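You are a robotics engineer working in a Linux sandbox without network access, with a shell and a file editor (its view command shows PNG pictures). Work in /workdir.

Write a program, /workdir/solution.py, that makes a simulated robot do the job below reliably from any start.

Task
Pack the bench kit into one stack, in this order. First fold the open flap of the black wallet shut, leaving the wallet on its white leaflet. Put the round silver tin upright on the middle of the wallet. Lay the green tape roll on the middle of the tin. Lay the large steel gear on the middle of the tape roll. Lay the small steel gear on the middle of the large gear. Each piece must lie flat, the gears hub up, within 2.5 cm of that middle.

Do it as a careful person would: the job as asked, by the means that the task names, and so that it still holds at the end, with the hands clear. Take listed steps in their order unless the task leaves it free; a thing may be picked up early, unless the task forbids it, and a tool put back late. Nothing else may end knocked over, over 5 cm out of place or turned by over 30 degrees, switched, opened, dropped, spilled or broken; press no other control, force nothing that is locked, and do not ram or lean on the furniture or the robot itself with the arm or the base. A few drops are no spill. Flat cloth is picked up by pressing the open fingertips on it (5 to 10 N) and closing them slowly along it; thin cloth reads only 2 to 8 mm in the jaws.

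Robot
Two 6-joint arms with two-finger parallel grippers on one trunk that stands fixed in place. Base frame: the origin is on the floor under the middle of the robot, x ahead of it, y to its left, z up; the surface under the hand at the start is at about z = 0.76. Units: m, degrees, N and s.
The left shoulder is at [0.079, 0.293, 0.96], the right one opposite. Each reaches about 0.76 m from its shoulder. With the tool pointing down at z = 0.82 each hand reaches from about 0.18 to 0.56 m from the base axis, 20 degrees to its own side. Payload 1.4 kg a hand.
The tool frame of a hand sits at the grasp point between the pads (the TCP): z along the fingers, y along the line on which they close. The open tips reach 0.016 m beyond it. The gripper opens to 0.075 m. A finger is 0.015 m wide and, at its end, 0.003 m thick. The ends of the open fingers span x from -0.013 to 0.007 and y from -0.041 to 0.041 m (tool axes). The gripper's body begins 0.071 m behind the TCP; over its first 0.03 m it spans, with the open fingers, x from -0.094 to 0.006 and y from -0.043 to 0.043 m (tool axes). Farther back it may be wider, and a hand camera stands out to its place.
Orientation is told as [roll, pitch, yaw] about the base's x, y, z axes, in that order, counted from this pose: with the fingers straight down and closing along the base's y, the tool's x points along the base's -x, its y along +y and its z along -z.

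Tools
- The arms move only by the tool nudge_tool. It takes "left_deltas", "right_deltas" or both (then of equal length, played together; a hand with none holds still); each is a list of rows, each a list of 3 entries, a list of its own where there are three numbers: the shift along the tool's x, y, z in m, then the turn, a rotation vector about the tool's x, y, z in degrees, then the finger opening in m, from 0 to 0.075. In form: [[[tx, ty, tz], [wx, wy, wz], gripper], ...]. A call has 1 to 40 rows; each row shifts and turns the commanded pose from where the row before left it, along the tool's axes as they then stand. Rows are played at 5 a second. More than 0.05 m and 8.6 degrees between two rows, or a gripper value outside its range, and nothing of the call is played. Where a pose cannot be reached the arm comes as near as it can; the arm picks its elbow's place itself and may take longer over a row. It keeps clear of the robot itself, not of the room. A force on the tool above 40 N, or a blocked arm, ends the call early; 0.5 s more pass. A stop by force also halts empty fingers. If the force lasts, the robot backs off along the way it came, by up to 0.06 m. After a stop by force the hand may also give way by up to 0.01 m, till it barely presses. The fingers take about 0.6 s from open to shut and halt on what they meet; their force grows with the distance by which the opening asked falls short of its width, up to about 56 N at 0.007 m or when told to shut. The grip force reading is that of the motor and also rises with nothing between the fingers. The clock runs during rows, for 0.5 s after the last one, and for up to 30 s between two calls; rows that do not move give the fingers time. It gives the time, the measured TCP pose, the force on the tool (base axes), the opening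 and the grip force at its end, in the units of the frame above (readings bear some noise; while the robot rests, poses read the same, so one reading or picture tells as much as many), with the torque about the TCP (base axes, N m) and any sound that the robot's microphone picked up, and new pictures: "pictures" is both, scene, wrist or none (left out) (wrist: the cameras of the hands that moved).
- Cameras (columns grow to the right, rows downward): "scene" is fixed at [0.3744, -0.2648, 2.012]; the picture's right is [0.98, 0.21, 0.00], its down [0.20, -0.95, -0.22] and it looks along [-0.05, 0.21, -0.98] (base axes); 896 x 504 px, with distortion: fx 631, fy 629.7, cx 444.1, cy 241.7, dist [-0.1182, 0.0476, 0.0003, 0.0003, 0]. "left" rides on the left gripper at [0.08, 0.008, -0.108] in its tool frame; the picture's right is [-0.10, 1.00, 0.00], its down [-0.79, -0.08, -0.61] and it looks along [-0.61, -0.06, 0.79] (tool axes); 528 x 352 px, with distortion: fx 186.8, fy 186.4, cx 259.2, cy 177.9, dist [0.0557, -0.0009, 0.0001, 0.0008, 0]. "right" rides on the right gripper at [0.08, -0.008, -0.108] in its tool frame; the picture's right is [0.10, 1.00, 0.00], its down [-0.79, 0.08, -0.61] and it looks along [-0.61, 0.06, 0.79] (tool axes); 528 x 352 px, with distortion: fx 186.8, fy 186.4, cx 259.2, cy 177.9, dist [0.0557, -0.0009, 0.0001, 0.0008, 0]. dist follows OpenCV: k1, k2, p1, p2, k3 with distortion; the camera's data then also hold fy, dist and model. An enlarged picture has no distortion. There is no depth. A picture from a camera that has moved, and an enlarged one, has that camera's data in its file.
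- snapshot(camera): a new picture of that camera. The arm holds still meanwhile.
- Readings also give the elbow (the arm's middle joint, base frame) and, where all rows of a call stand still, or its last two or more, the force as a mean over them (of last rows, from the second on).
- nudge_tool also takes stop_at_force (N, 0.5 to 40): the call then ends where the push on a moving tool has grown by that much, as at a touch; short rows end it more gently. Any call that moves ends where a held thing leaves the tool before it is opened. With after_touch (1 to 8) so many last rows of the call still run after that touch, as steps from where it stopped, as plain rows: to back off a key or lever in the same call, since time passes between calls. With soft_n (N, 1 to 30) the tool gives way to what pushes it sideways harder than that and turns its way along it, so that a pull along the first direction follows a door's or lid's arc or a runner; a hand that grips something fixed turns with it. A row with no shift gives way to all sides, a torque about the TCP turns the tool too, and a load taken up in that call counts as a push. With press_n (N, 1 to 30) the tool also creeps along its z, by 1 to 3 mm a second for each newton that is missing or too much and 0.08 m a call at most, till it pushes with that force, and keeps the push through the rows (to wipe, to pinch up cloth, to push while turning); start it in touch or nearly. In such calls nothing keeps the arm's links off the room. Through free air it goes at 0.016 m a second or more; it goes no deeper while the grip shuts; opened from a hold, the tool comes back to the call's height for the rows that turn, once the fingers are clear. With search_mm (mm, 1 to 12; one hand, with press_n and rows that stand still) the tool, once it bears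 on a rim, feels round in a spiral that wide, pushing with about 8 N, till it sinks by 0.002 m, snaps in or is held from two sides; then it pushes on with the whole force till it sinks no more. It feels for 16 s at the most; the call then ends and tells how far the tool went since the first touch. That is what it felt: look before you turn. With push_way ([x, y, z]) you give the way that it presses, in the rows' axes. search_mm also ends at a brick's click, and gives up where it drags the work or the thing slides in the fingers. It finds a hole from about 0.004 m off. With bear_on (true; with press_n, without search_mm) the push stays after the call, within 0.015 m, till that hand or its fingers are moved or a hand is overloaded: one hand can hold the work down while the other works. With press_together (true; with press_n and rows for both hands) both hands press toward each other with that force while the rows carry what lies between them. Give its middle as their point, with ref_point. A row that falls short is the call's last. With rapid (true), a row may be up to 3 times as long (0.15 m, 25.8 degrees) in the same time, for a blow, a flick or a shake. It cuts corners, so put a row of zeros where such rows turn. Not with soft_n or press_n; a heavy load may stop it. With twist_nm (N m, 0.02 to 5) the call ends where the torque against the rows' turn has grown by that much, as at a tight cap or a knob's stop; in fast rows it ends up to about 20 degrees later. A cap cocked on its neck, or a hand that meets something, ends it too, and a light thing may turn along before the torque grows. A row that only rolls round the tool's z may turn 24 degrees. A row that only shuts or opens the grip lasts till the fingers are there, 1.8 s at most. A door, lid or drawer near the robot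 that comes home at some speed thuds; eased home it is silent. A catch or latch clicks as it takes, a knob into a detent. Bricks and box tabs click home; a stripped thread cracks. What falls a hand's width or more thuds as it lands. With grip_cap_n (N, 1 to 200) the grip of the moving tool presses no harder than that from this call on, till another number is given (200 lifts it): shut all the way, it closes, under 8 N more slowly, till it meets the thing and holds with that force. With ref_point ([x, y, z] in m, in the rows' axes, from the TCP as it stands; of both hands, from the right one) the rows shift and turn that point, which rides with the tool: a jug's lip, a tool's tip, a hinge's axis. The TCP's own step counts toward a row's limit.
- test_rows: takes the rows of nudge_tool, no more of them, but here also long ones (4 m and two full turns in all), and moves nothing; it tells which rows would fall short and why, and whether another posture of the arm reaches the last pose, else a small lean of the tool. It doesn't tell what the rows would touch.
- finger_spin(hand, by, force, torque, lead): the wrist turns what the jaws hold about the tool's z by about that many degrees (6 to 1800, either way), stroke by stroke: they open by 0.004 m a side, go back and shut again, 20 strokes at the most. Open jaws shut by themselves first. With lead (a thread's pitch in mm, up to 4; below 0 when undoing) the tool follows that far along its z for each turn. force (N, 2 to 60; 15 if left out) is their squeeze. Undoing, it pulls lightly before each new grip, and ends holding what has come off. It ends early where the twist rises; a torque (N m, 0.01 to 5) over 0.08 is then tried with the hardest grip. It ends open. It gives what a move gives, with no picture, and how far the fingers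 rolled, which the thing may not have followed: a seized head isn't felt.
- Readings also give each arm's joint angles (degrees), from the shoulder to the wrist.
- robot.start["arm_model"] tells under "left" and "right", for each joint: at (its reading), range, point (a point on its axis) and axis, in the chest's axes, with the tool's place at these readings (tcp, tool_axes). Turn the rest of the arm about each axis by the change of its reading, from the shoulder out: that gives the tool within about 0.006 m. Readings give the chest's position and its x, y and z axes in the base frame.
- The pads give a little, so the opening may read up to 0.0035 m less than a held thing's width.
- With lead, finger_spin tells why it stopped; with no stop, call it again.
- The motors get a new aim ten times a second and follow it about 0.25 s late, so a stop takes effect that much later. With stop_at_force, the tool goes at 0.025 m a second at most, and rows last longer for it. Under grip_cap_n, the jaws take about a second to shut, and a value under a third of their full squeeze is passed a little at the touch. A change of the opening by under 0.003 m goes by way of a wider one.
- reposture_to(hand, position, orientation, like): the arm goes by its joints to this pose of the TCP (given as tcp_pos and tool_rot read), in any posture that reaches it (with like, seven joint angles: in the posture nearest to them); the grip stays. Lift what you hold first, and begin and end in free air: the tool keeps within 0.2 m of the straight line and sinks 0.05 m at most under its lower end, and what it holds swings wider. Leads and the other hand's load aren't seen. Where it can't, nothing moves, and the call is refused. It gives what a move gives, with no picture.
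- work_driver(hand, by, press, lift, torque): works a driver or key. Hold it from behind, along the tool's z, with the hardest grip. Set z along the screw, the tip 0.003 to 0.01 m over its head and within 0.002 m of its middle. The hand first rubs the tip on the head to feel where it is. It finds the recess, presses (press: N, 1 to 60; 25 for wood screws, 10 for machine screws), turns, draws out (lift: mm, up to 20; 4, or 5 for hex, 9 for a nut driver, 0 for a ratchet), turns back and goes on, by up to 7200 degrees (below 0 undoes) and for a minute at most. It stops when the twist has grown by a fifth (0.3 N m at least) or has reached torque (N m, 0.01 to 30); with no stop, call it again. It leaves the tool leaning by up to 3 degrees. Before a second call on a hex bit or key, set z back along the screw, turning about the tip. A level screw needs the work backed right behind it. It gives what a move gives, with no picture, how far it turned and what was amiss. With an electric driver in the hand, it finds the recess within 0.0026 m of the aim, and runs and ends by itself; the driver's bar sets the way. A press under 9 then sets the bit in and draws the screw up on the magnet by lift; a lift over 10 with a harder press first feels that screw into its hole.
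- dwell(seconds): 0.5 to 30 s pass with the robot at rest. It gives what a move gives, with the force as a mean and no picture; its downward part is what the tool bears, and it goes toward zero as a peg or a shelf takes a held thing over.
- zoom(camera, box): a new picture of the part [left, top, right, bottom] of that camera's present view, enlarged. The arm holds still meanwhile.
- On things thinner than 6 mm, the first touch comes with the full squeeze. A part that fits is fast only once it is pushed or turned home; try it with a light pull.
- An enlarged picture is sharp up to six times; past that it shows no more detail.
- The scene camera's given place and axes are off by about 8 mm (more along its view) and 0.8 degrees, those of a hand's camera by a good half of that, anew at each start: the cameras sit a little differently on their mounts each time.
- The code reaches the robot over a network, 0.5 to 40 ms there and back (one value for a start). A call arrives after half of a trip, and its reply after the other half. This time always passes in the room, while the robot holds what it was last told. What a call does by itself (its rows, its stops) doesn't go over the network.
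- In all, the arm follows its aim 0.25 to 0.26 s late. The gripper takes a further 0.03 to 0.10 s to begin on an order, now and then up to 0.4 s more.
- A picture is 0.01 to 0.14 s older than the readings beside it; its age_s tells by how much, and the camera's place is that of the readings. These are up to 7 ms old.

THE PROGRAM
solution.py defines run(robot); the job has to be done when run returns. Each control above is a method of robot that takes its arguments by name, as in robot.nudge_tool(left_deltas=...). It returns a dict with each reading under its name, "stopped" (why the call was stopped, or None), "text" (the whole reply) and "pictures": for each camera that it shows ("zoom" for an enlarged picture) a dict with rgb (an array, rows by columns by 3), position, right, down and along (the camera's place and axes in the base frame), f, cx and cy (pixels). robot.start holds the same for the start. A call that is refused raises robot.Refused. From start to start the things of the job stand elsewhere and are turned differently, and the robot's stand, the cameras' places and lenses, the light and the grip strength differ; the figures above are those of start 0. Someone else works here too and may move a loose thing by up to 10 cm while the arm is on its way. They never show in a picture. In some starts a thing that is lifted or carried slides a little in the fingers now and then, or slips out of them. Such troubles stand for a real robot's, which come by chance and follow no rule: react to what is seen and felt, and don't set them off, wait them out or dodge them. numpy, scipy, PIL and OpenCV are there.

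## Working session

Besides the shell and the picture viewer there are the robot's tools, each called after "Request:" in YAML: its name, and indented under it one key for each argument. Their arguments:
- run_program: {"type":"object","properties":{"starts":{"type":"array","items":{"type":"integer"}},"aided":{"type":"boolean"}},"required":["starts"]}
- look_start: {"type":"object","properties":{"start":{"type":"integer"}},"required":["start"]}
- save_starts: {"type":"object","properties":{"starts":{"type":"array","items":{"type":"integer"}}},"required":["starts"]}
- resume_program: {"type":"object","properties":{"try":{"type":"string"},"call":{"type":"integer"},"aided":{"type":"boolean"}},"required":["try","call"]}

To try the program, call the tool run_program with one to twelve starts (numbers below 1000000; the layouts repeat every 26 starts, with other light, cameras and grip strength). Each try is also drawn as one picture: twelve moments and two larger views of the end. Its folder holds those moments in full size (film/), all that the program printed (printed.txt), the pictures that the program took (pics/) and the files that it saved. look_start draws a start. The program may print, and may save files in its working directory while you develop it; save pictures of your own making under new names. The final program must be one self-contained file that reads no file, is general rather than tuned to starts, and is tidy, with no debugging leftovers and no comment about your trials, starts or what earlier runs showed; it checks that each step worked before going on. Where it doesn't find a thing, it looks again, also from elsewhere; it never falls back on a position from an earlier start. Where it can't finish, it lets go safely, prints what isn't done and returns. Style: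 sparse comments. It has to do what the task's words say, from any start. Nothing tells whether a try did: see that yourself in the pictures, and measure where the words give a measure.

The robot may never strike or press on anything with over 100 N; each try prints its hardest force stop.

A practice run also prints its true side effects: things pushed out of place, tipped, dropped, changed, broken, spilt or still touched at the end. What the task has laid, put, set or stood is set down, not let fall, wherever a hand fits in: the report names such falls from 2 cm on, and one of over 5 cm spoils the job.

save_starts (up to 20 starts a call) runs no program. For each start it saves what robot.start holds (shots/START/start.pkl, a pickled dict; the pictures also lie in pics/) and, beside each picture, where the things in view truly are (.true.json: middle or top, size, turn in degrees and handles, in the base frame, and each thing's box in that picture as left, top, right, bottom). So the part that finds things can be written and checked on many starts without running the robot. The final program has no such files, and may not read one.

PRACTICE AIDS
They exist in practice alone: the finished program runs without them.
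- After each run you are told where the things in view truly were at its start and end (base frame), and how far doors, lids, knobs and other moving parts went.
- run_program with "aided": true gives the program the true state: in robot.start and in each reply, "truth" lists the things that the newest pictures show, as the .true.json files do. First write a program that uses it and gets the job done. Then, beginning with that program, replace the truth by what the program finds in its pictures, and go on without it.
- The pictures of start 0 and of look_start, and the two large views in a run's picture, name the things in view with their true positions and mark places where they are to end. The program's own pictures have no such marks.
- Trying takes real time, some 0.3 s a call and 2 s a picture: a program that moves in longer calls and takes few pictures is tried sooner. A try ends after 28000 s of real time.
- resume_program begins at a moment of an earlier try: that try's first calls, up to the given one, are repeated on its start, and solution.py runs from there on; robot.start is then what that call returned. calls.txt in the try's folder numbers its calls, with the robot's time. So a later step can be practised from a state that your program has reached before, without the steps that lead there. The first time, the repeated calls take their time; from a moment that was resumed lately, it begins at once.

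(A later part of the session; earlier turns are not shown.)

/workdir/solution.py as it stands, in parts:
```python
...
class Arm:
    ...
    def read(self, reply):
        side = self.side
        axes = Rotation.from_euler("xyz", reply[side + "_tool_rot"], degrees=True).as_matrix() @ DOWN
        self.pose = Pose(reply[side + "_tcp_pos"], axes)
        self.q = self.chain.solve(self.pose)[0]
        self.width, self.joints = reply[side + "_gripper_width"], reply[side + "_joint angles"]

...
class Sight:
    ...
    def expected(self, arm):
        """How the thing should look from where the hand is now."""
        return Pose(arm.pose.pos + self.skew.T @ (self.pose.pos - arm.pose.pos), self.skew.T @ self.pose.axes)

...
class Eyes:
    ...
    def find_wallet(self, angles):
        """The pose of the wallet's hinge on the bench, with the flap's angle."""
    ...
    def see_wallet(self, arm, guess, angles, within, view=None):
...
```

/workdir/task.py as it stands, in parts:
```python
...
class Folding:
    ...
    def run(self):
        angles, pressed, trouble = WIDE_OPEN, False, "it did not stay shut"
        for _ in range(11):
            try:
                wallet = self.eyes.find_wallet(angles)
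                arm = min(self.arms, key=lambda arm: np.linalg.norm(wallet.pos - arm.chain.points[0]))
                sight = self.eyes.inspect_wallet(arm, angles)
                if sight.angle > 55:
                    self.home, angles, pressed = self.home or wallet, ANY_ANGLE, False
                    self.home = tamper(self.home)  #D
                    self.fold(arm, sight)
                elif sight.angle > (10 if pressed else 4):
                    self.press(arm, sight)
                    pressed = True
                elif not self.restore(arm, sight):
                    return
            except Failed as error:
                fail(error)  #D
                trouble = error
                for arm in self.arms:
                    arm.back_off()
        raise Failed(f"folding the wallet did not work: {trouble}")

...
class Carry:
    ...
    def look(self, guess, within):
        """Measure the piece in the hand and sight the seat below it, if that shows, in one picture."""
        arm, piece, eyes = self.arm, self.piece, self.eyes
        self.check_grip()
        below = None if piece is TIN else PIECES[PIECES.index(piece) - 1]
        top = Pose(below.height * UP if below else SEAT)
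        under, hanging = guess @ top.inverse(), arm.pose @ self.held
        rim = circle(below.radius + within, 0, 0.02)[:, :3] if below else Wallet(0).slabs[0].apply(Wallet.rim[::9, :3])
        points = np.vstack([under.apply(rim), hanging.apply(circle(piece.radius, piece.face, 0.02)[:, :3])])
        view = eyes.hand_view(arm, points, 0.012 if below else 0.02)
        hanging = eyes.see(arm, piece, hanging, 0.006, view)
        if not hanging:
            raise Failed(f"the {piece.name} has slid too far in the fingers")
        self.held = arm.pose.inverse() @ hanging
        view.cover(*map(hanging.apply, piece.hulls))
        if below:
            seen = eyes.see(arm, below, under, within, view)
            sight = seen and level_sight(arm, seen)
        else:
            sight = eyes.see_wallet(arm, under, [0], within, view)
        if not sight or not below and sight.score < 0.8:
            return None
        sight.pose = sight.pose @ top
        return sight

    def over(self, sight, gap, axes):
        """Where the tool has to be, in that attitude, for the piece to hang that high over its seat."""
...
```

```bash
cd /workdir; python3 - <<'E'
s=open('task.py').read()
old='''            sight = eyes.see_wallet(arm, under, [0], within, view)
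        if not sight or not below and sight.score < 0.8:
            return None
'''
new='''            sight = eyes.see_wallet(arm, under, [0], within, view)
            # The tin hides more of the wallet as it nears, so a weaker fit will do to bear out the last one.
            agrees = within < 0.01 and np.linalg.norm(sight.expected(arm).pos - under.pos) < 0.004
            sight = sight if sight.score > (0.65 if agrees else 0.8) else None
        if not sight:
            return None
'''
assert old in s
s=s.replace(old,new)
old='''        for _ in range(11):
            try:
                wallet = self.eyes.find_wallet(angles)'''
assert old in s
s=s.replace(old,old.replace('11','14'))
open('task.py','w').write(s)
E
python3 build.py /workdir/solution.py && diff old/solution_run056.py solution.py; python3 -c "import ast;ast.parse(open('/workdir/solution.py').read())"; cp solution.py old/solution_run058.py
```

```text
1922 lines
1552c1552
<         for _ in range(11):
---
>         for _ in range(14):
1789c1789,1792
<         if not sight or not below and sight.score < 0.8:
---
>             # The tin hides more of the wallet as it nears, so a weaker fit will do to bear out the last one.
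>             agrees = within < 0.01 and np.linalg.norm(sight.expected(arm).pos - under.pos) < 0.004
>             sight = sight if sight.score > (0.65 if agrees else 0.8) else None
>         if not sight:
```

Request:
run_program:
  starts: [206,207,208,209,210,211,212,213,214,215,223,228]

```text
start 206: the program ran to its end; ended at 555 s after 351 calls; force stops 0; side effects: none; picture: runs/058_start206/film.png
truly, at the start (base frame, m): wallet flap middle [0.514, 0.02, 0.792], turned to 149.2 degrees (shut 0.0, open 175.0); grease tin middle [0.48, 0.1, 0.773], turned -90.0 degrees; wallet middle [0.594, -0.045, 0.767], turned 141.0 degrees; insulating tape middle [0.426, -0.286, 0.769], turned 102.0 degrees; grease tin lid middle [0.48, 0.1, 0.784], turned -90.0 degrees; large spur gear middle [0.516, -0.252, 0.768], turned -78.0 degrees; small spur gear middle [0.413, -0.072, 0.768], turned -142.0 degrees; phase wire middle [0.617, 0.39, 0.765]; tester power key middle [0.614, -0.3, 0.814], slid to -0.0 (shut 0.0, open 0.002); phase wire middle [0.617, 0.385, 0.766]; phase wire middle [0.617, 0.38, 0.767]; tester run key middle [0.614, -0.331, 0.814], slid to -0.0 (shut 0.0, open 0.002); parts leaflet middle [0.587, -0.059, 0.762], its own corners [[0.696, -0.056, 0.76], [0.688, -0.047, 0.761], [0.582, -0.16, 0.763], [0.588, -0.169, 0.76]], 52% lying open; motor bell middle [0.656, 0.4, 0.774], turned to 0.1 degrees (shut 0.0, open 360.0); brushed motor middle [0.624, 0.319, 0.779], turned 91.0 degrees; tester ohm key middle [0.614, -0.362, 0.814], slid to -0.0 (shut 0.0, open 0.002)
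truly, at the end (base frame, m): wallet flap middle [0.627, -0.05, 0.775], turned to -0.0 degrees (shut 0.0, open 175.0); grease tin middle [0.635, -0.057, 0.792], turned -111.0 degrees; wallet middle [0.627, -0.05, 0.765], turned 148.0 degrees; insulating tape middle [0.639, -0.053, 0.817], turned 76.0 degrees; grease tin lid middle [0.635, -0.058, 0.803], turned -111.0 degrees; large spur gear middle [0.633, -0.059, 0.834], turned -47.0 degrees; small spur gear middle [0.632, -0.061, 0.85], turned -151.0 degrees; measuring jug middle [0.44, -0.58, 0.858], turned -90.0 degrees; vice screw bar middle [0.225, 0.99, 0.806], turned to 0.0 degrees (shut 0.0, open 200.0); vice jaw middle [0.3, 0.99, 0.83], slid to 0.0 (shut 0.0, open 0.08)
truly, parts that move: wallet flap turns from 0 (shut) to 175 (open) degrees: 149.2 at the start, -0 to 151.2 on the way, -0 at the end; tester power key slides from 0 (shut) to 2 (open) mm: -0 at the start, -0 to -0 on the way, -0 at the end; tester run key slides from 0 (shut) to 2 (open) mm: -0 at the start, -0 to -0 on the way, -0 at the end; motor bell turns from 0 (shut) to 360 (open) degrees: 0.1 at the start, 0.1 to 0.1 on the way, 0.1 at the end; tester ohm key slides from 0 (shut) to 2 (open) mm: -0 at the start, -0 to -0 on the way, -0 at the end; large flanged pulley turns from 0 (shut) to 360 (open) degrees: 0 at the start, 0 to 0 on the way, 0 at the end; vice screw bar turns from 0 (shut) to 200 (open) degrees: 0 at the start, 0 to 0 on the way, 0 at the end; vice jaw slides from 0 (shut) to 80 (open) mm: 0 at the start, 0 to 0 on the way, 0 at the end
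The wallet is shut and all four pieces are stacked on it.

start 207: the program ran to its end; ended at 441 s after 279 calls; force stops 0; side effects: none; picture: runs/058_start207/film.png
truly, at the start (base frame, m): wallet flap middle [0.571, -0.053, 0.789], turned to 150.5 degrees (shut 0.0, open 175.0); grease tin middle [0.48, 0.15, 0.773], turned -90.0 degrees; wallet middle [0.602, 0.047, 0.768], turned -107.0 degrees; insulating tape middle [0.458, -0.228, 0.769], turned 87.0 degrees; grease tin lid middle [0.48, 0.15, 0.784], turned -90.0 degrees; large spur gear middle [0.477, -0.064, 0.768], turned 121.0 degrees; small spur gear middle [0.327, 0.058, 0.768], turned 148.0 degrees; tester power key middle [0.614, -0.25, 0.814], slid to -0.0 (shut 0.0, open 0.002); tester run key middle [0.614, -0.281, 0.814], slid to -0.0 (shut 0.0, open 0.002); tester ohm key middle [0.614, -0.312, 0.814], slid to -0.0 (shut 0.0, open 0.002); tester speed dial middle [0.645, -0.26, 0.821], turned to 0.0 degrees (shut 0.0, open 120.0); tester direction knob middle [0.645, -0.308, 0.821], turned to 0.0 degrees (shut 0.0, open 60.0); stepper tester middle [0.65, -0.23, 0.786], turned -90.0 degrees; parts leaflet middle [0.617, 0.045, 0.762], its own corners [[0.574, 0.145, 0.76], [0.568, 0.134, 0.762], [0.712, 0.08, 0.761], [0.719, 0.087, 0.76]], 52% lying open; measuring jug middle [0.44, -0.53, 0.858], turned -90.0 degrees
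truly, at the end (base frame, m): wallet flap middle [0.6, 0.055, 0.775], turned to -0.0 degrees (shut 0.0, open 175.0); insulating tape middle [0.598, 0.063, 0.817], turned 176.0 degrees; grease tin lid middle [0.592, 0.064, 0.803], turned -88.0 degrees; large spur gear middle [0.6, 0.065, 0.834], turned 144.0 degrees; small spur gear middle [0.598, 0.069, 0.85], turned 170.0 degrees; measuring jug middle [0.44, -0.53, 0.858], turned -90.0 degrees
truly, parts that move: wallet flap turns from 0 (shut) to 175 (open) degrees: 150.5 at the start, -0 to 150.9 on the way, -0 at the end; tester power key slides from 0 (shut) to 2 (open) mm: -0 at the start, -0 to -0 on the way, -0 at the end; tester run key slides from 0 (shut) to 2 (open) mm: -0 at the start, -0 to -0 on the way, -0 at the end; tester ohm key slides from 0 (shut) to 2 (open) mm: -0 at the start, -0 to -0 on the way, -0 at the end; tester speed dial turns from 0 (shut) to 120 (open) degrees: 0 at the start, 0 to 0 on the way, 0 at the end; tester direction knob turns from 0 (shut) to 60 (open) degrees: 0 at the start, 0 to 0 on the way, 0 at the end; end-stop lever turns from 0 (shut) to 8 (open) degrees: -0 at the start, -0 to -0 on the way, -0 at the end; pinion turns from 0 (shut) to 360 (open) degrees: -0 at the start, -0 to -0 on the way, -0 at the end
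The wallet is shut and all four pieces are stacked on it.

start 208: the program ran to its end; ended at 448 s after 293 calls; force stops 0; side effects: none; picture: runs/058_start208/film.png
truly, at the start (base frame, m): wallet flap middle [0.555, 0.08, 0.791], turned to 149.8 degrees (shut 0.0, open 175.0); grease tin middle [0.43, 0.15, 0.773], turned -90.0 degrees; wallet middle [0.545, -0.023, 0.767], turned 85.0 degrees; insulating tape middle [0.321, -0.056, 0.769], turned 116.0 degrees; grease tin lid middle [0.43, 0.15, 0.784], turned -90.0 degrees; large spur gear middle [0.478, -0.168, 0.768], turned -59.0 degrees; small spur gear middle [0.28, 0.112, 0.768], turned -52.0 degrees; five-way motor plug middle [0.562, 0.234, 0.764], turned -13.0 degrees; motor lead middle [0.567, 0.206, 0.766]; parts leaflet middle [0.529, -0.025, 0.762], its own corners [[0.593, -0.113, 0.76], [0.596, -0.102, 0.761], [0.443, -0.077, 0.763], [0.439, -0.087, 0.76]], 52% lying open; hollow-ended pulley middle [0.588, 0.249, 0.79], turned to 0.0 degrees (shut 0.0, open 360.0); pinion middle [0.593, 0.171, 0.79], turned to -0.0 degrees (shut 0.0, open 360.0); brass-pinion round stepper motor middle [0.592, 0.173, 0.771], turned -146.0 degrees; ferrite-lead round stepper motor middle [0.59, 0.249, 0.77], turned -91.0 degrees; tester power key middle [0.564, -0.25, 0.814], slid to -0.0 (shut 0.0, open 0.002); tester run key middle [0.564, -0.281, 0.814], slid to -0.0 (shut 0.0, open 0.002)
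truly, at the end (base frame, m): wallet flap middle [0.551, -0.029, 0.775], turned to -0.0 degrees (shut 0.0, open 175.0); grease tin middle [0.55, -0.037, 0.792], turned -101.0 degrees; insulating tape middle [0.553, -0.038, 0.817], turned 116.0 degrees; grease tin lid middle [0.55, -0.037, 0.803], turned -101.0 degrees; large spur gear middle [0.551, -0.038, 0.834], turned -48.0 degrees; small spur gear middle [0.551, -0.04, 0.85], turned -101.0 degrees; measuring jug middle [0.39, -0.53, 0.858], turned -90.0 degrees; ultrasonic bath power button middle [0.552, -0.585, 0.786], slid to -0.0 (shut 0.0, open 0.002); ultrasonic bath timer knob middle [0.545, -0.524, 0.792], turned to 0.0 degrees (shut 0.0, open 270.0)
truly, parts that move: wallet flap turns from 0 (shut) to 175 (open) degrees: 149.8 at the start, -0 to 150.3 on the way, -0 at the end; hollow-ended pulley turns from 0 (shut) to 360 (open) degrees: 0 at the start, 0 to 0 on the way, 0 at the end; pinion turns from 0 (shut) to 360 (open) degrees: -0 at the start, -0 to -0 on the way, -0 at the end; tester power key slides from 0 (shut) to 2 (open) mm: -0 at the start, -0 to -0 on the way, -0 at the end; tester run key slides from 0 (shut) to 2 (open) mm: -0 at the start, -0 to -0 on the way, -0 at the end; ultrasonic bath power button slides from 0 (shut) to 2 (open) mm: -0 at the start, -0 to -0 on the way, -0 at the end; ultrasonic bath timer knob turns from 0 (shut) to 270 (open) degrees: 0 at the start, 0 to 0 on the way, 0 at the end; pinion turns from 0 (shut) to 360 (open) degrees: -0 at the start, -0 to -0 on the way, -0 at the end
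The wallet is shut and all four pieces are stacked on it.

start 209: the program ran to its end; ended at 550 s after 365 calls; force stops 0; side effects: none; picture: runs/058_start209/film.png
truly, at the start (base frame, m): wallet flap middle [0.674, -0.088, 0.791], turned to 150.3 degrees (shut 0.0, open 175.0); grease tin middle [0.53, 0.15, 0.773], turned -90.0 degrees; wallet middle [0.659, 0.015, 0.767], turned -82.0 degrees; insulating tape middle [0.453, -0.033, 0.769], turned 153.0 degrees; grease tin lid middle [0.53, 0.15, 0.784], turned -90.0 degrees; large spur gear middle [0.569, -0.21, 0.768], turned -129.0 degrees; small spur gear middle [0.451, 0.182, 0.768], turned 157.0 degrees; tester power key middle [0.664, -0.25, 0.814], slid to -0.0 (shut 0.0, open 0.002); tester run key middle [0.664, -0.281, 0.814], slid to -0.0 (shut 0.0, open 0.002); tester ohm key middle [0.664, -0.312, 0.814], slid to -0.0 (shut 0.0, open 0.002); tester speed dial middle [0.695, -0.26, 0.821], turned to 0.0 degrees (shut 0.0, open 120.0); tester direction knob middle [0.695, -0.308, 0.821], turned to 0.0 degrees (shut 0.0, open 60.0); stepper tester middle [0.7, -0.23, 0.786], turned -90.0 degrees; parts leaflet middle [0.674, 0.02, 0.762], its own corners [[0.591, 0.092, 0.76], [0.591, 0.08, 0.761], [0.744, 0.091, 0.772], [0.747, 0.102, 0.76]], 52% lying open; measuring jug middle [0.49, -0.53, 0.858], turned -90.0 degrees; motor lead middle [0.667, 0.206, 0.766]
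truly, at the end (base frame, m): wallet flap middle [0.66, 0.022, 0.775], turned to -0.0 degrees (shut 0.0, open 175.0); grease tin middle [0.654, 0.032, 0.792], turned -97.0 degrees; wallet middle [0.66, 0.022, 0.765], turned -90.0 degrees; insulating tape middle [0.661, 0.032, 0.817], turned 171.0 degrees; grease tin lid middle [0.654, 0.032, 0.803], turned -97.0 degrees; large spur gear middle [0.658, 0.034, 0.834], turned -74.0 degrees; small spur gear middle [0.655, 0.033, 0.85], turned 149.0 degrees; measuring jug middle [0.49, -0.53, 0.858], turned -90.0 degrees
truly, parts that move: wallet flap turns from 0 (shut) to 175 (open) degrees: 150.3 at the start, -0 to 150.3 on the way, -0 at the end; tester power key slides from 0 (shut) to 2 (open) mm: -0 at the start, -0 to -0 on the way, -0 at the end; tester run key slides from 0 (shut) to 2 (open) mm: -0 at the start, -0 to -0 on the way, -0 at the end; tester ohm key slides from 0 (shut) to 2 (open) mm: -0 at the start, -0 to -0 on the way, -0 at the end; tester speed dial turns from 0 (shut) to 120 (open) degrees: 0 at the start, 0 to 0 on the way, 0 at the end; tester direction knob turns from 0 (shut) to 60 (open) degrees: 0 at the start, 0 to 0 on the way, 0 at the end; end-stop lever turns from 0 (shut) to 8 (open) degrees: -0 at the start, -0 to -0 on the way, -0 at the end; pinion turns from 0 (shut) to 360 (open) degrees: -0 at the start, -0 to -0 on the way, -0 at the end
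The wallet is shut and all four pieces are stacked on it.

start 210: the program ran to its end; ended at 433 s after 271 calls; force stops 0; side effects: none; picture: runs/058_start210/film.png
truly, at the start (base frame, m): wallet flap middle [0.564, -0.1, 0.792], turned to 149.2 degrees (shut 0.0, open 175.0); grease tin middle [0.43, 0.15, 0.773], turned -90.0 degrees; wallet middle [0.51, -0.012, 0.767], turned -59.0 degrees; insulating tape middle [0.321, -0.054, 0.769], turned -143.0 degrees; grease tin lid middle [0.43, 0.15, 0.784], turned -90.0 degrees; large spur gear middle [0.392, -0.149, 0.768], turned 180.0 degrees; small spur gear middle [0.328, 0.146, 0.768], turned -103.0 degrees; motor lead middle [0.567, 0.206, 0.766]; five-way motor plug middle [0.562, 0.234, 0.764], turned -13.0 degrees; pinion middle [0.593, 0.171, 0.79], turned to -0.0 degrees (shut 0.0, open 360.0); hollow-ended pulley middle [0.588, 0.249, 0.79], turned to 0.0 degrees (shut 0.0, open 360.0); brass-pinion round stepper motor middle [0.592, 0.173, 0.771], turned -146.0 degrees; ferrite-lead round stepper motor middle [0.59, 0.249, 0.77], turned -91.0 degrees; parts leaflet middle [0.521, -0.002, 0.762], its own corners [[0.417, 0.031, 0.76], [0.422, 0.021, 0.761], [0.559, 0.093, 0.763], [0.556, 0.103, 0.76]], 52% lying open; tester power key middle [0.564, -0.25, 0.814], slid to -0.0 (shut 0.0, open 0.002); motor lead middle [0.621, 0.255, 0.771]
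truly, at the end (base frame, m): wallet flap middle [0.513, -0.021, 0.775], turned to -0.0 degrees (shut 0.0, open 175.0); insulating tape middle [0.509, -0.015, 0.817], turned -152.0 degrees; grease tin lid middle [0.508, -0.016, 0.803], turned -101.0 degrees; large spur gear middle [0.507, -0.015, 0.834], turned -174.0 degrees; small spur gear middle [0.506, -0.016, 0.85], turned -128.0 degrees; measuring jug middle [0.39, -0.53, 0.858], turned -90.0 degrees
truly, parts that move: wallet flap turns from 0 (shut) to 175 (open) degrees: 149.2 at the start, -0 to 149.5 on the way, -0 at the end; pinion turns from 0 (shut) to 360 (open) degrees: -0 at the start, -0 to -0 on the way, -0 at the end; hollow-ended pulley turns from 0 (shut) to 360 (open) degrees: 0 at the start, 0 to 0 on the way, 0 at the end; tester power key slides from 0 (shut) to 2 (open) mm: -0 at the start, -0 to -0 on the way, -0 at the end; ultrasonic bath timer knob turns from 0 (shut) to 270 (open) degrees: 0 at the start, 0 to 0 on the way, 0 at the end; ultrasonic bath power button slides from 0 (shut) to 2 (open) mm: -0 at the start, -0 to -0 on the way, -0 at the end; tester speed dial turns from 0 (shut) to 120 (open) degrees: 0 at the start, 0 to 0 on the way, 0 at the end; tester run key slides from 0 (shut) to 2 (open) mm: -0 at the start, -0 to -0 on the way, -0 at the end
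The wallet is shut and all four pieces are stacked on it.

start 211: the program ran to its end; ended at 488 s after 323 calls; force stops 0; side effects: none; picture: runs/058_start211/film.png
truly, at the start (base frame, m): wallet flap middle [0.626, -0.137, 0.792], turned to 149.6 degrees (shut 0.0, open 175.0); grease tin middle [0.48, 0.15, 0.773], turned -90.0 degrees; wallet middle [0.605, -0.036, 0.767], turned -78.0 degrees; insulating tape middle [0.401, -0.175, 0.769], turned -116.0 degrees; grease tin lid middle [0.48, 0.15, 0.784], turned -90.0 degrees; large spur gear middle [0.538, -0.272, 0.768], turned -172.0 degrees; small spur gear middle [0.455, 0.016, 0.768], turned -171.0 degrees; tester power key middle [0.614, -0.25, 0.814], slid to -0.0 (shut 0.0, open 0.002); tester run key middle [0.614, -0.281, 0.814], slid to -0.0 (shut 0.0, open 0.002); tester ohm key middle [0.614, -0.312, 0.814], slid to -0.0 (shut 0.0, open 0.002); measuring jug middle [0.44, -0.53, 0.858], turned -90.0 degrees; tester speed dial middle [0.645, -0.26, 0.821], turned to 0.0 degrees (shut 0.0, open 120.0); parts leaflet middle [0.619, -0.03, 0.762], its own corners [[0.532, 0.036, 0.76], [0.533, 0.024, 0.761], [0.686, 0.046, 0.763], [0.687, 0.056, 0.76]], 52% lying open; tester direction knob middle [0.645, -0.308, 0.821], turned to 0.0 degrees (shut 0.0, open 60.0); motor lead middle [0.617, 0.206, 0.766]; pinion middle [0.643, 0.171, 0.79], turned to -0.0 degrees (shut 0.0, open 360.0)
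truly, at the end (base frame, m): wallet flap middle [0.604, -0.031, 0.775], turned to -0.0 degrees (shut 0.0, open 175.0); wallet middle [0.604, -0.031, 0.765], turned -84.0 degrees; insulating tape middle [0.603, -0.026, 0.817], turned -103.0 degrees; grease tin lid middle [0.596, -0.03, 0.803], turned -110.0 degrees; large spur gear middle [0.602, -0.027, 0.834], turned -131.0 degrees; small spur gear middle [0.6, -0.029, 0.85], turned 179.0 degrees; measuring jug middle [0.44, -0.53, 0.858], turned -90.0 degrees
truly, parts that move: wallet flap turns from 0 (shut) to 175 (open) degrees: 149.6 at the start, -0 to 151 on the way, -0 at the end; tester power key slides from 0 (shut) to 2 (open) mm: -0 at the start, -0 to -0 on the way, -0 at the end; tester run key slides from 0 (shut) to 2 (open) mm: -0 at the start, -0 to -0 on the way, -0 at the end; tester ohm key slides from 0 (shut) to 2 (open) mm: -0 at the start, -0 to -0 on the way, -0 at the end; tester speed dial turns from 0 (shut) to 120 (open) degrees: 0 at the start, 0 to 0 on the way, 0 at the end; tester direction knob turns from 0 (shut) to 60 (open) degrees: 0 at the start, 0 to 0 on the way, 0 at the end; pinion turns from 0 (shut) to 360 (open) degrees: -0 at the start, -0 to -0 on the way, -0 at the end; end-stop lever turns from 0 (shut) to 8 (open) degrees: -0 at the start, -0 to -0 on the way, -0 at the end
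The wallet is shut and all four pieces are stacked on it.

start 212: the program ran to its end; ended at 468 s after 314 calls; force stops 0; side effects: none; picture: runs/058_start212/film.png
truly, at the start (base frame, m): wallet flap middle [0.35, -0.045, 0.791], turned to 149.6 degrees (shut 0.0, open 175.0); grease tin middle [0.48, 0.1, 0.773], turned -90.0 degrees; wallet middle [0.434, -0.106, 0.767], turned 144.0 degrees; insulating tape middle [0.409, -0.352, 0.769], turned 40.0 degrees; grease tin lid middle [0.48, 0.1, 0.784], turned -90.0 degrees; large spur gear middle [0.546, -0.258, 0.768], turned -49.0 degrees; small spur gear middle [0.345, 0.041, 0.768], turned 30.0 degrees; parts leaflet middle [0.427, -0.12, 0.762], its own corners [[0.536, -0.111, 0.76], [0.528, -0.103, 0.761], [0.428, -0.222, 0.763], [0.435, -0.23, 0.76]], 52% lying open; tester power key middle [0.614, -0.3, 0.814], slid to -0.0 (shut 0.0, open 0.002); tester run key middle [0.614, -0.331, 0.814], slid to -0.0 (shut 0.0, open 0.002); tester ohm key middle [0.614, -0.362, 0.814], slid to -0.0 (shut 0.0, open 0.002); tester speed dial middle [0.645, -0.31, 0.821], turned to 0.0 degrees (shut 0.0, open 120.0); measuring jug middle [0.44, -0.58, 0.858], turned -90.0 degrees; tester direction knob middle [0.645, -0.358, 0.821], turned to 0.0 degrees (shut 0.0, open 60.0); stepper tester middle [0.65, -0.28, 0.786], turned -90.0 degrees; motor lead middle [0.617, 0.156, 0.766]
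truly, at the end (base frame, m): wallet flap middle [0.438, -0.104, 0.775], turned to -0.0 degrees (shut 0.0, open 175.0); grease tin middle [0.443, -0.114, 0.793], turned -111.0 degrees; wallet middle [0.437, -0.104, 0.766], turned 148.0 degrees; insulating tape middle [0.447, -0.108, 0.817], turned 138.0 degrees; grease tin lid middle [0.443, -0.114, 0.804], turned -111.0 degrees; large spur gear middle [0.448, -0.111, 0.835], turned -27.0 degrees; small spur gear middle [0.448, -0.112, 0.851], turned 50.0 degrees; measuring jug middle [0.446, -0.585, 0.858], turned -99.0 degrees; vice screw bar middle [0.225, 0.99, 0.806], turned to 0.0 degrees (shut 0.0, open 200.0); vice jaw middle [0.3, 0.99, 0.83], slid to 0.0 (shut 0.0, open 0.08)
truly, parts that move: wallet flap turns from 0 (shut) to 175 (open) degrees: 149.6 at the start, -0 to 151.2 on the way, -0 at the end; tester power key slides from 0 (shut) to 2 (open) mm: -0 at the start, -0 to -0 on the way, -0 at the end; tester run key slides from 0 (shut) to 2 (open) mm: -0 at the start, -0 to -0 on the way, -0 at the end; tester ohm key slides from 0 (shut) to 2 (open) mm: -0 at the start, -0 to -0 on the way, -0 at the end; tester speed dial turns from 0 (shut) to 120 (open) degrees: 0 at the start, 0 to 0 on the way, 0 at the end; tester direction knob turns from 0 (shut) to 60 (open) degrees: 0 at the start, 0 to 0 on the way, 0 at the end; pinion turns from 0 (shut) to 360 (open) degrees: -0 at the start, -0 to -0 on the way, -0 at the end; vice screw bar turns from 0 (shut) to 200 (open) degrees: 0 at the start, 0 to 0 on the way, 0 at the end
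The wallet is shut and all four pieces are stacked on it.

start 213: the program ran to its end; ended at 567 s after 357 calls; force stops 0; side effects: none; picture: runs/058_start213/film.png
truly, at the start (base frame, m): wallet flap middle [0.68, -0.12, 0.791], turned to 149.8 degrees (shut 0.0, open 175.0); grease tin middle [0.53, 0.1, 0.773], turned -90.0 degrees; wallet middle [0.585, -0.079, 0.767], turned -23.0 degrees; insulating tape middle [0.455, -0.083, 0.769], turned -106.0 degrees; grease tin lid middle [0.53, 0.1, 0.784], turned -90.0 degrees; large spur gear middle [0.506, -0.228, 0.768], turned -84.0 degrees; small spur gear middle [0.377, -0.011, 0.768], turned 161.0 degrees; parts leaflet middle [0.588, -0.064, 0.762], its own corners [[0.484, -0.097, 0.76], [0.494, -0.104, 0.761], [0.564, 0.035, 0.763], [0.556, 0.041, 0.76]], 52% lying open; motor lead middle [0.667, 0.156, 0.766]; five-way motor plug middle [0.662, 0.184, 0.764], turned -13.0 degrees; pinion middle [0.693, 0.121, 0.79], turned to -0.0 degrees (shut 0.0, open 360.0); hollow-ended pulley middle [0.688, 0.199, 0.79], turned to 0.0 degrees (shut 0.0, open 360.0); brass-pinion round stepper motor middle [0.692, 0.122, 0.771], turned -146.0 degrees; ferrite-lead round stepper motor middle [0.69, 0.199, 0.77], turned -91.0 degrees; tester power key middle [0.664, -0.3, 0.814], slid to -0.0 (shut 0.0, open 0.002)
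truly, at the end (base frame, m): wallet flap middle [0.598, -0.085, 0.775], turned to -0.0 degrees (shut 0.0, open 175.0); grease tin middle [0.588, -0.085, 0.792], turned -108.0 degrees; wallet middle [0.598, -0.085, 0.765], turned -18.0 degrees; insulating tape middle [0.591, -0.084, 0.817], turned -111.0 degrees; grease tin lid middle [0.588, -0.085, 0.803], turned -108.0 degrees; large spur gear middle [0.589, -0.084, 0.834], turned -70.0 degrees; small spur gear middle [0.588, -0.085, 0.85], turned 143.0 degrees; measuring jug middle [0.49, -0.58, 0.858], turned -90.0 degrees; vice screw bar middle [0.275, 0.99, 0.806], turned to 0.0 degrees (shut 0.0, open 200.0); vice jaw middle [0.35, 0.99, 0.83], slid to 0.0 (shut 0.0, open 0.08)
truly, parts that move: wallet flap turns from 0 (shut) to 175 (open) degrees: 149.8 at the start, -0 to 150.3 on the way, -0 at the end; pinion turns from 0 (shut) to 360 (open) degrees: -0 at the start, -0 to -0 on the way, -0 at the end; hollow-ended pulley turns from 0 (shut) to 360 (open) degrees: 0 at the start, 0 to 0 on the way, 0 at the end; tester power key slides from 0 (shut) to 2 (open) mm: -0 at the start, -0 to -0 on the way, -0 at the end; vice screw bar turns from 0 (shut) to 200 (open) degrees: 0 at the start, 0 to 0 on the way, 0 at the end; vice jaw slides from 0 (shut) to 80 (open) mm: 0 at the start, 0 to 0 on the way, 0 at the end; tester speed dial turns from 0 (shut) to 120 (open) degrees: 0 at the start, 0 to 0 on the way, 0 at the end; tester run key slides from 0 (shut) to 2 (open) mm: -0 at the start, -0 to -0 on the way, -0 at the end
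The wallet is shut and all four pieces are stacked on it.

start 214: the program ran to its end; ended at 529 s after 367 calls; force stops 0; side effects: none; picture: runs/058_start214/film.png
truly, at the start (base frame, m): wallet flap middle [0.475, 0.541, 0.791], turned to 150.0 degrees (shut 0.0, open 175.0); grease tin middle [0.269, 0.481, 0.773], turned -45.0 degrees; wallet middle [0.437, 0.444, 0.767], turned 69.0 degrees; insulating tape middle [0.574, 0.136, 0.769], turned 38.0 degrees; grease tin lid middle [0.269, 0.481, 0.784], turned -45.0 degrees; large spur gear middle [0.488, 0.167, 0.768], turned 68.0 degrees; small spur gear middle [0.305, 0.249, 0.768], turned -149.0 degrees; hollow-ended pulley middle [0.311, 0.663, 0.79], turned to 0.0 degrees (shut 0.0, open 360.0); brushed motor middle [0.215, 0.737, 0.779], turned 136.0 degrees; five-way motor plug middle [0.302, 0.633, 0.764], turned 32.0 degrees; ferrite-lead round stepper motor middle [0.312, 0.664, 0.77], turned -46.0 degrees; motor lead middle [0.326, 0.617, 0.766]; motor lead middle [0.329, 0.69, 0.771]; phase wire middle [0.168, 0.776, 0.767]; motor lead middle [0.299, 0.741, 0.771]; phase wire middle [0.164, 0.779, 0.766]
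truly, at the end (base frame, m): wallet flap middle [0.442, 0.435, 0.775], turned to -0.0 degrees (shut 0.0, open 175.0); grease tin middle [0.439, 0.428, 0.792], turned -98.0 degrees; wallet middle [0.442, 0.435, 0.765], turned 71.0 degrees; insulating tape middle [0.44, 0.428, 0.817], turned 72.0 degrees; grease tin lid middle [0.439, 0.428, 0.803], turned -98.0 degrees; large spur gear middle [0.439, 0.427, 0.834], turned 103.0 degrees; small spur gear middle [0.438, 0.427, 0.85], turned -165.0 degrees; hollow-ended pulley middle [0.311, 0.663, 0.79], turned to 0.0 degrees (shut 0.0, open 360.0); brushed motor middle [0.215, 0.737, 0.779], turned 136.0 degrees; five-way motor plug middle [0.302, 0.633, 0.764], turned 32.0 degrees; ferrite-lead round stepper motor middle [0.312, 0.664, 0.77], turned -46.0 degrees; motor lead middle [0.326, 0.617, 0.766]; pinion middle [0.369, 0.611, 0.79], turned to -0.0 degrees (shut 0.0, open 360.0); motor lead middle [0.329, 0.69, 0.771]; phase wire middle [0.168, 0.776, 0.767]; motor lead middle [0.299, 0.741, 0.771]
truly, parts that move: wallet flap turns from 0 (shut) to 175 (open) degrees: 150 at the start, -0 to 150 on the way, -0 at the end; hollow-ended pulley turns from 0 (shut) to 360 (open) degrees: 0 at the start, 0 to 0 on the way, 0 at the end; pinion turns from 0 (shut) to 360 (open) degrees: -0 at the start, -0 to -0 on the way, -0 at the end; pinion turns from 0 (shut) to 360 (open) degrees: -0 at the start, -0 to -0 on the way, -0 at the end; pinion turns from 0 (shut) to 360 (open) degrees: -0 at the start, -0 to -0 on the way, -0 at the end; pinion turns from 0 (shut) to 360 (open) degrees: -0 at the start, -0 to -0 on the way, -0 at the end; end-stop lever turns from 0 (shut) to 8 (open) degrees: -0 at the start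, -0 to -0 on the way, -0 at the end; tester power key slides from 0 (shut) to 2 (open) mm: -0 at the start, -0 to -0 on the way, -0 at the end
The wallet is shut and all four pieces are stacked on it.

start 215: the program ran to its end; ended at 472 s after 310 calls; force stops 0; side effects: none; picture: runs/058_start215/film.png
truly, at the start (base frame, m): wallet flap middle [0.645, 0.066, 0.791], turned to 150.6 degrees (shut 0.0, open 175.0); grease tin middle [0.48, 0.15, 0.773], turned -90.0 degrees; wallet middle [0.597, -0.026, 0.767], turned 62.0 degrees; insulating tape middle [0.477, -0.109, 0.769], turned -11.0 degrees; grease tin lid middle [0.48, 0.15, 0.784], turned -90.0 degrees; large spur gear middle [0.499, -0.194, 0.768], turned -104.0 degrees; small spur gear middle [0.457, 0.06, 0.768], turned 61.0 degrees; parts leaflet middle [0.582, -0.022, 0.762], its own corners [[0.607, -0.128, 0.76], [0.615, -0.118, 0.761], [0.482, -0.038, 0.763], [0.475, -0.045, 0.76]], 52% lying open; tester power key middle [0.614, -0.25, 0.814], slid to -0.0 (shut 0.0, open 0.002); tester run key middle [0.614, -0.281, 0.814], slid to -0.0 (shut 0.0, open 0.002); tester ohm key middle [0.614, -0.312, 0.814], slid to -0.0 (shut 0.0, open 0.002); tester speed dial middle [0.645, -0.26, 0.821], turned to 0.0 degrees (shut 0.0, open 120.0); motor lead middle [0.617, 0.206, 0.766]; five-way motor plug middle [0.612, 0.234, 0.764], turned -13.0 degrees; pinion middle [0.643, 0.171, 0.79], turned to -0.0 degrees (shut 0.0, open 360.0); tester direction knob middle [0.645, -0.308, 0.821], turned to 0.0 degrees (shut 0.0, open 60.0)
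truly, at the end (base frame, m): wallet flap middle [0.606, -0.018, 0.775], turned to -0.0 degrees (shut 0.0, open 175.0); wallet middle [0.606, -0.017, 0.766], turned 71.0 degrees; insulating tape middle [0.603, -0.029, 0.817], turned 23.0 degrees; grease tin lid middle [0.598, -0.027, 0.804], turned -101.0 degrees; large spur gear middle [0.598, -0.031, 0.834], turned -105.0 degrees; small spur gear middle [0.598, -0.035, 0.85], turned 47.0 degrees; measuring jug middle [0.44, -0.53, 0.858], turned -90.0 degrees
truly, parts that move: wallet flap turns from 0 (shut) to 175 (open) degrees: 150.6 at the start, -0 to 150.8 on the way, -0 at the end; tester power key slides from 0 (shut) to 2 (open) mm: -0 at the start, -0 to -0 on the way, -0 at the end; tester run key slides from 0 (shut) to 2 (open) mm: -0 at the start, -0 to -0 on the way, -0 at the end; tester ohm key slides from 0 (shut) to 2 (open) mm: -0 at the start, -0 to -0 on the way, -0 at the end; tester speed dial turns from 0 (shut) to 120 (open) degrees: 0 at the start, 0 to 0 on the way, 0 at the end; pinion turns from 0 (shut) to 360 (open) degrees: -0 at the start, -0 to -0 on the way, -0 at the end; tester direction knob turns from 0 (shut) to 60 (open) degrees: 0 at the start, 0 to 0 on the way, 0 at the end; pinion turns from 0 (shut) to 360 (open) degrees: -0 at the start, -0 to -0 on the way, -0 at the end
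The wallet is shut and all four pieces are stacked on it.

start 223: the program ran to its end; ended at 453 s after 301 calls; force stops 0; side effects: none; picture: runs/058_start223/film.png
truly, at the start (base frame, m): wallet flap middle [0.628, 0.097, 0.791], turned to 150.6 degrees (shut 0.0, open 175.0); grease tin middle [0.48, 0.2, 0.773], turned -90.0 degrees; wallet middle [0.602, -0.004, 0.767], turned 76.0 degrees; insulating tape middle [0.39, -0.2, 0.769], turned -79.0 degrees; grease tin lid middle [0.48, 0.2, 0.784], turned -90.0 degrees; large spur gear middle [0.514, -0.227, 0.768], turned 116.0 degrees; small spur gear middle [0.429, 0.008, 0.768], turned -84.0 degrees; tester power key middle [0.614, -0.2, 0.814], slid to -0.0 (shut 0.0, open 0.002); tester run key middle [0.614, -0.231, 0.814], slid to -0.0 (shut 0.0, open 0.002); tester ohm key middle [0.614, -0.262, 0.814], slid to -0.0 (shut 0.0, open 0.002); tester speed dial middle [0.645, -0.21, 0.821], turned to 0.0 degrees (shut 0.0, open 120.0); parts leaflet middle [0.587, -0.003, 0.762], its own corners [[0.636, -0.1, 0.76], [0.641, -0.09, 0.76], [0.493, -0.042, 0.764], [0.488, -0.051, 0.76]], 52% lying open; tester direction knob middle [0.645, -0.258, 0.821], turned to 0.0 degrees (shut 0.0, open 60.0); motor lead middle [0.617, 0.256, 0.766]; pinion middle [0.643, 0.221, 0.79], turned to -0.0 degrees (shut 0.0, open 360.0); five-way motor plug middle [0.612, 0.284, 0.764], turned -13.0 degrees
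truly, at the end (base frame, m): wallet flap middle [0.6, -0.015, 0.777], turned to -0.0 degrees (shut 0.0, open 175.0); wallet middle [0.6, -0.014, 0.767], turned 78.0 degrees; insulating tape middle [0.599, -0.024, 0.819], turned -51.0 degrees; grease tin lid middle [0.594, -0.021, 0.805], turned -110.0 degrees; large spur gear middle [0.598, -0.026, 0.836], turned 128.0 degrees; small spur gear middle [0.594, -0.028, 0.852], turned -98.0 degrees; measuring jug middle [0.44, -0.48, 0.858], turned -90.0 degrees
truly, parts that move: wallet flap turns from 0 (shut) to 175 (open) degrees: 150.6 at the start, -0 to 152.9 on the way, -0 at the end; tester power key slides from 0 (shut) to 2 (open) mm: -0 at the start, -0 to -0 on the way, -0 at the end; tester run key slides from 0 (shut) to 2 (open) mm: -0 at the start, -0 to -0 on the way, -0 at the end; tester ohm key slides from 0 (shut) to 2 (open) mm: -0 at the start, -0 to -0 on the way, -0 at the end; tester speed dial turns from 0 (shut) to 120 (open) degrees: 0 at the start, 0 to 0 on the way, 0 at the end; tester direction knob turns from 0 (shut) to 60 (open) degrees: 0 at the start, 0 to 0 on the way, 0 at the end; pinion turns from 0 (shut) to 360 (open) degrees: -0 at the start, -0 to -0 on the way, -0 at the end; ultrasonic bath timer knob turns from 0 (shut) to 270 (open) degrees: 0 at the start, 0 to 0 on the way, 0 at the end
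The wallet is shut and all four pieces are stacked on it.

start 228: the program ran to its end; ended at 804 s after 511 calls; force stops 0; side effects: none; picture: runs/058_start228/film.png
truly, at the start (base frame, m): wallet flap middle [0.705, -0.002, 0.792], turned to 149.7 degrees (shut 0.0, open 175.0); grease tin middle [0.48, 0.2, 0.773], turned -90.0 degrees; wallet middle [0.61, 0.039, 0.767], turned -23.0 degrees; insulating tape middle [0.384, -0.125, 0.769], turned -99.0 degrees; grease tin lid middle [0.48, 0.2, 0.784], turned -90.0 degrees; large spur gear middle [0.534, -0.227, 0.768], turned -117.0 degrees; small spur gear middle [0.458, -0.028, 0.768], turned 103.0 degrees; tester power key middle [0.614, -0.2, 0.814], slid to -0.0 (shut 0.0, open 0.002); tester run key middle [0.614, -0.231, 0.814], slid to -0.0 (shut 0.0, open 0.002); tester ohm key middle [0.614, -0.262, 0.814], slid to -0.0 (shut 0.0, open 0.002); measuring jug middle [0.44, -0.48, 0.858], turned -90.0 degrees; tester speed dial middle [0.645, -0.21, 0.821], turned to 0.0 degrees (shut 0.0, open 120.0); tester direction knob middle [0.645, -0.258, 0.821], turned to 0.0 degrees (shut 0.0, open 60.0); parts leaflet middle [0.613, 0.054, 0.762], its own corners [[0.509, 0.021, 0.76], [0.519, 0.015, 0.761], [0.59, 0.153, 0.763], [0.581, 0.159, 0.76]], 52% lying open; motor lead middle [0.617, 0.256, 0.766]; stepper tester middle [0.65, -0.18, 0.786], turned -90.0 degrees
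truly, at the end (base frame, m): wallet flap middle [0.632, 0.037, 0.776], turned to -0.0 degrees (shut 0.0, open 175.0); grease tin middle [0.624, 0.042, 0.793], turned -100.0 degrees; wallet middle [0.632, 0.037, 0.766], turned -21.0 degrees; insulating tape middle [0.622, 0.04, 0.817], turned -70.0 degrees; grease tin lid middle [0.624, 0.042, 0.804], turned -100.0 degrees; large spur gear middle [0.618, 0.042, 0.835], turned -94.0 degrees; small spur gear middle [0.617, 0.043, 0.851], turned 119.0 degrees; measuring jug middle [0.44, -0.48, 0.858], turned -90.0 degrees
truly, parts that move: wallet flap turns from 0 (shut) to 175 (open) degrees: 149.7 at the start, -0 to 152.3 on the way, -0 at the end; tester power key slides from 0 (shut) to 2 (open) mm: -0 at the start, -0 to -0 on the way, -0 at the end; tester run key slides from 0 (shut) to 2 (open) mm: -0 at the start, -0 to -0 on the way, -0 at the end; tester ohm key slides from 0 (shut) to 2 (open) mm: -0 at the start, -0 to -0 on the way, -0 at the end; tester speed dial turns from 0 (shut) to 120 (open) degrees: 0 at the start, 0 to 0 on the way, 0 at the end; tester direction knob turns from 0 (shut) to 60 (open) degrees: 0 at the start, 0 to 0 on the way, 0 at the end; end-stop lever turns from 0 (shut) to 8 (open) degrees: -0 at the start, -0 to -0 on the way, -0 at the end; pinion turns from 0 (shut) to 360 (open) degrees: -0 at the start, -0 to -0 on the way, -0 at the end
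The wallet is shut and all four pieces are stacked on it.
```

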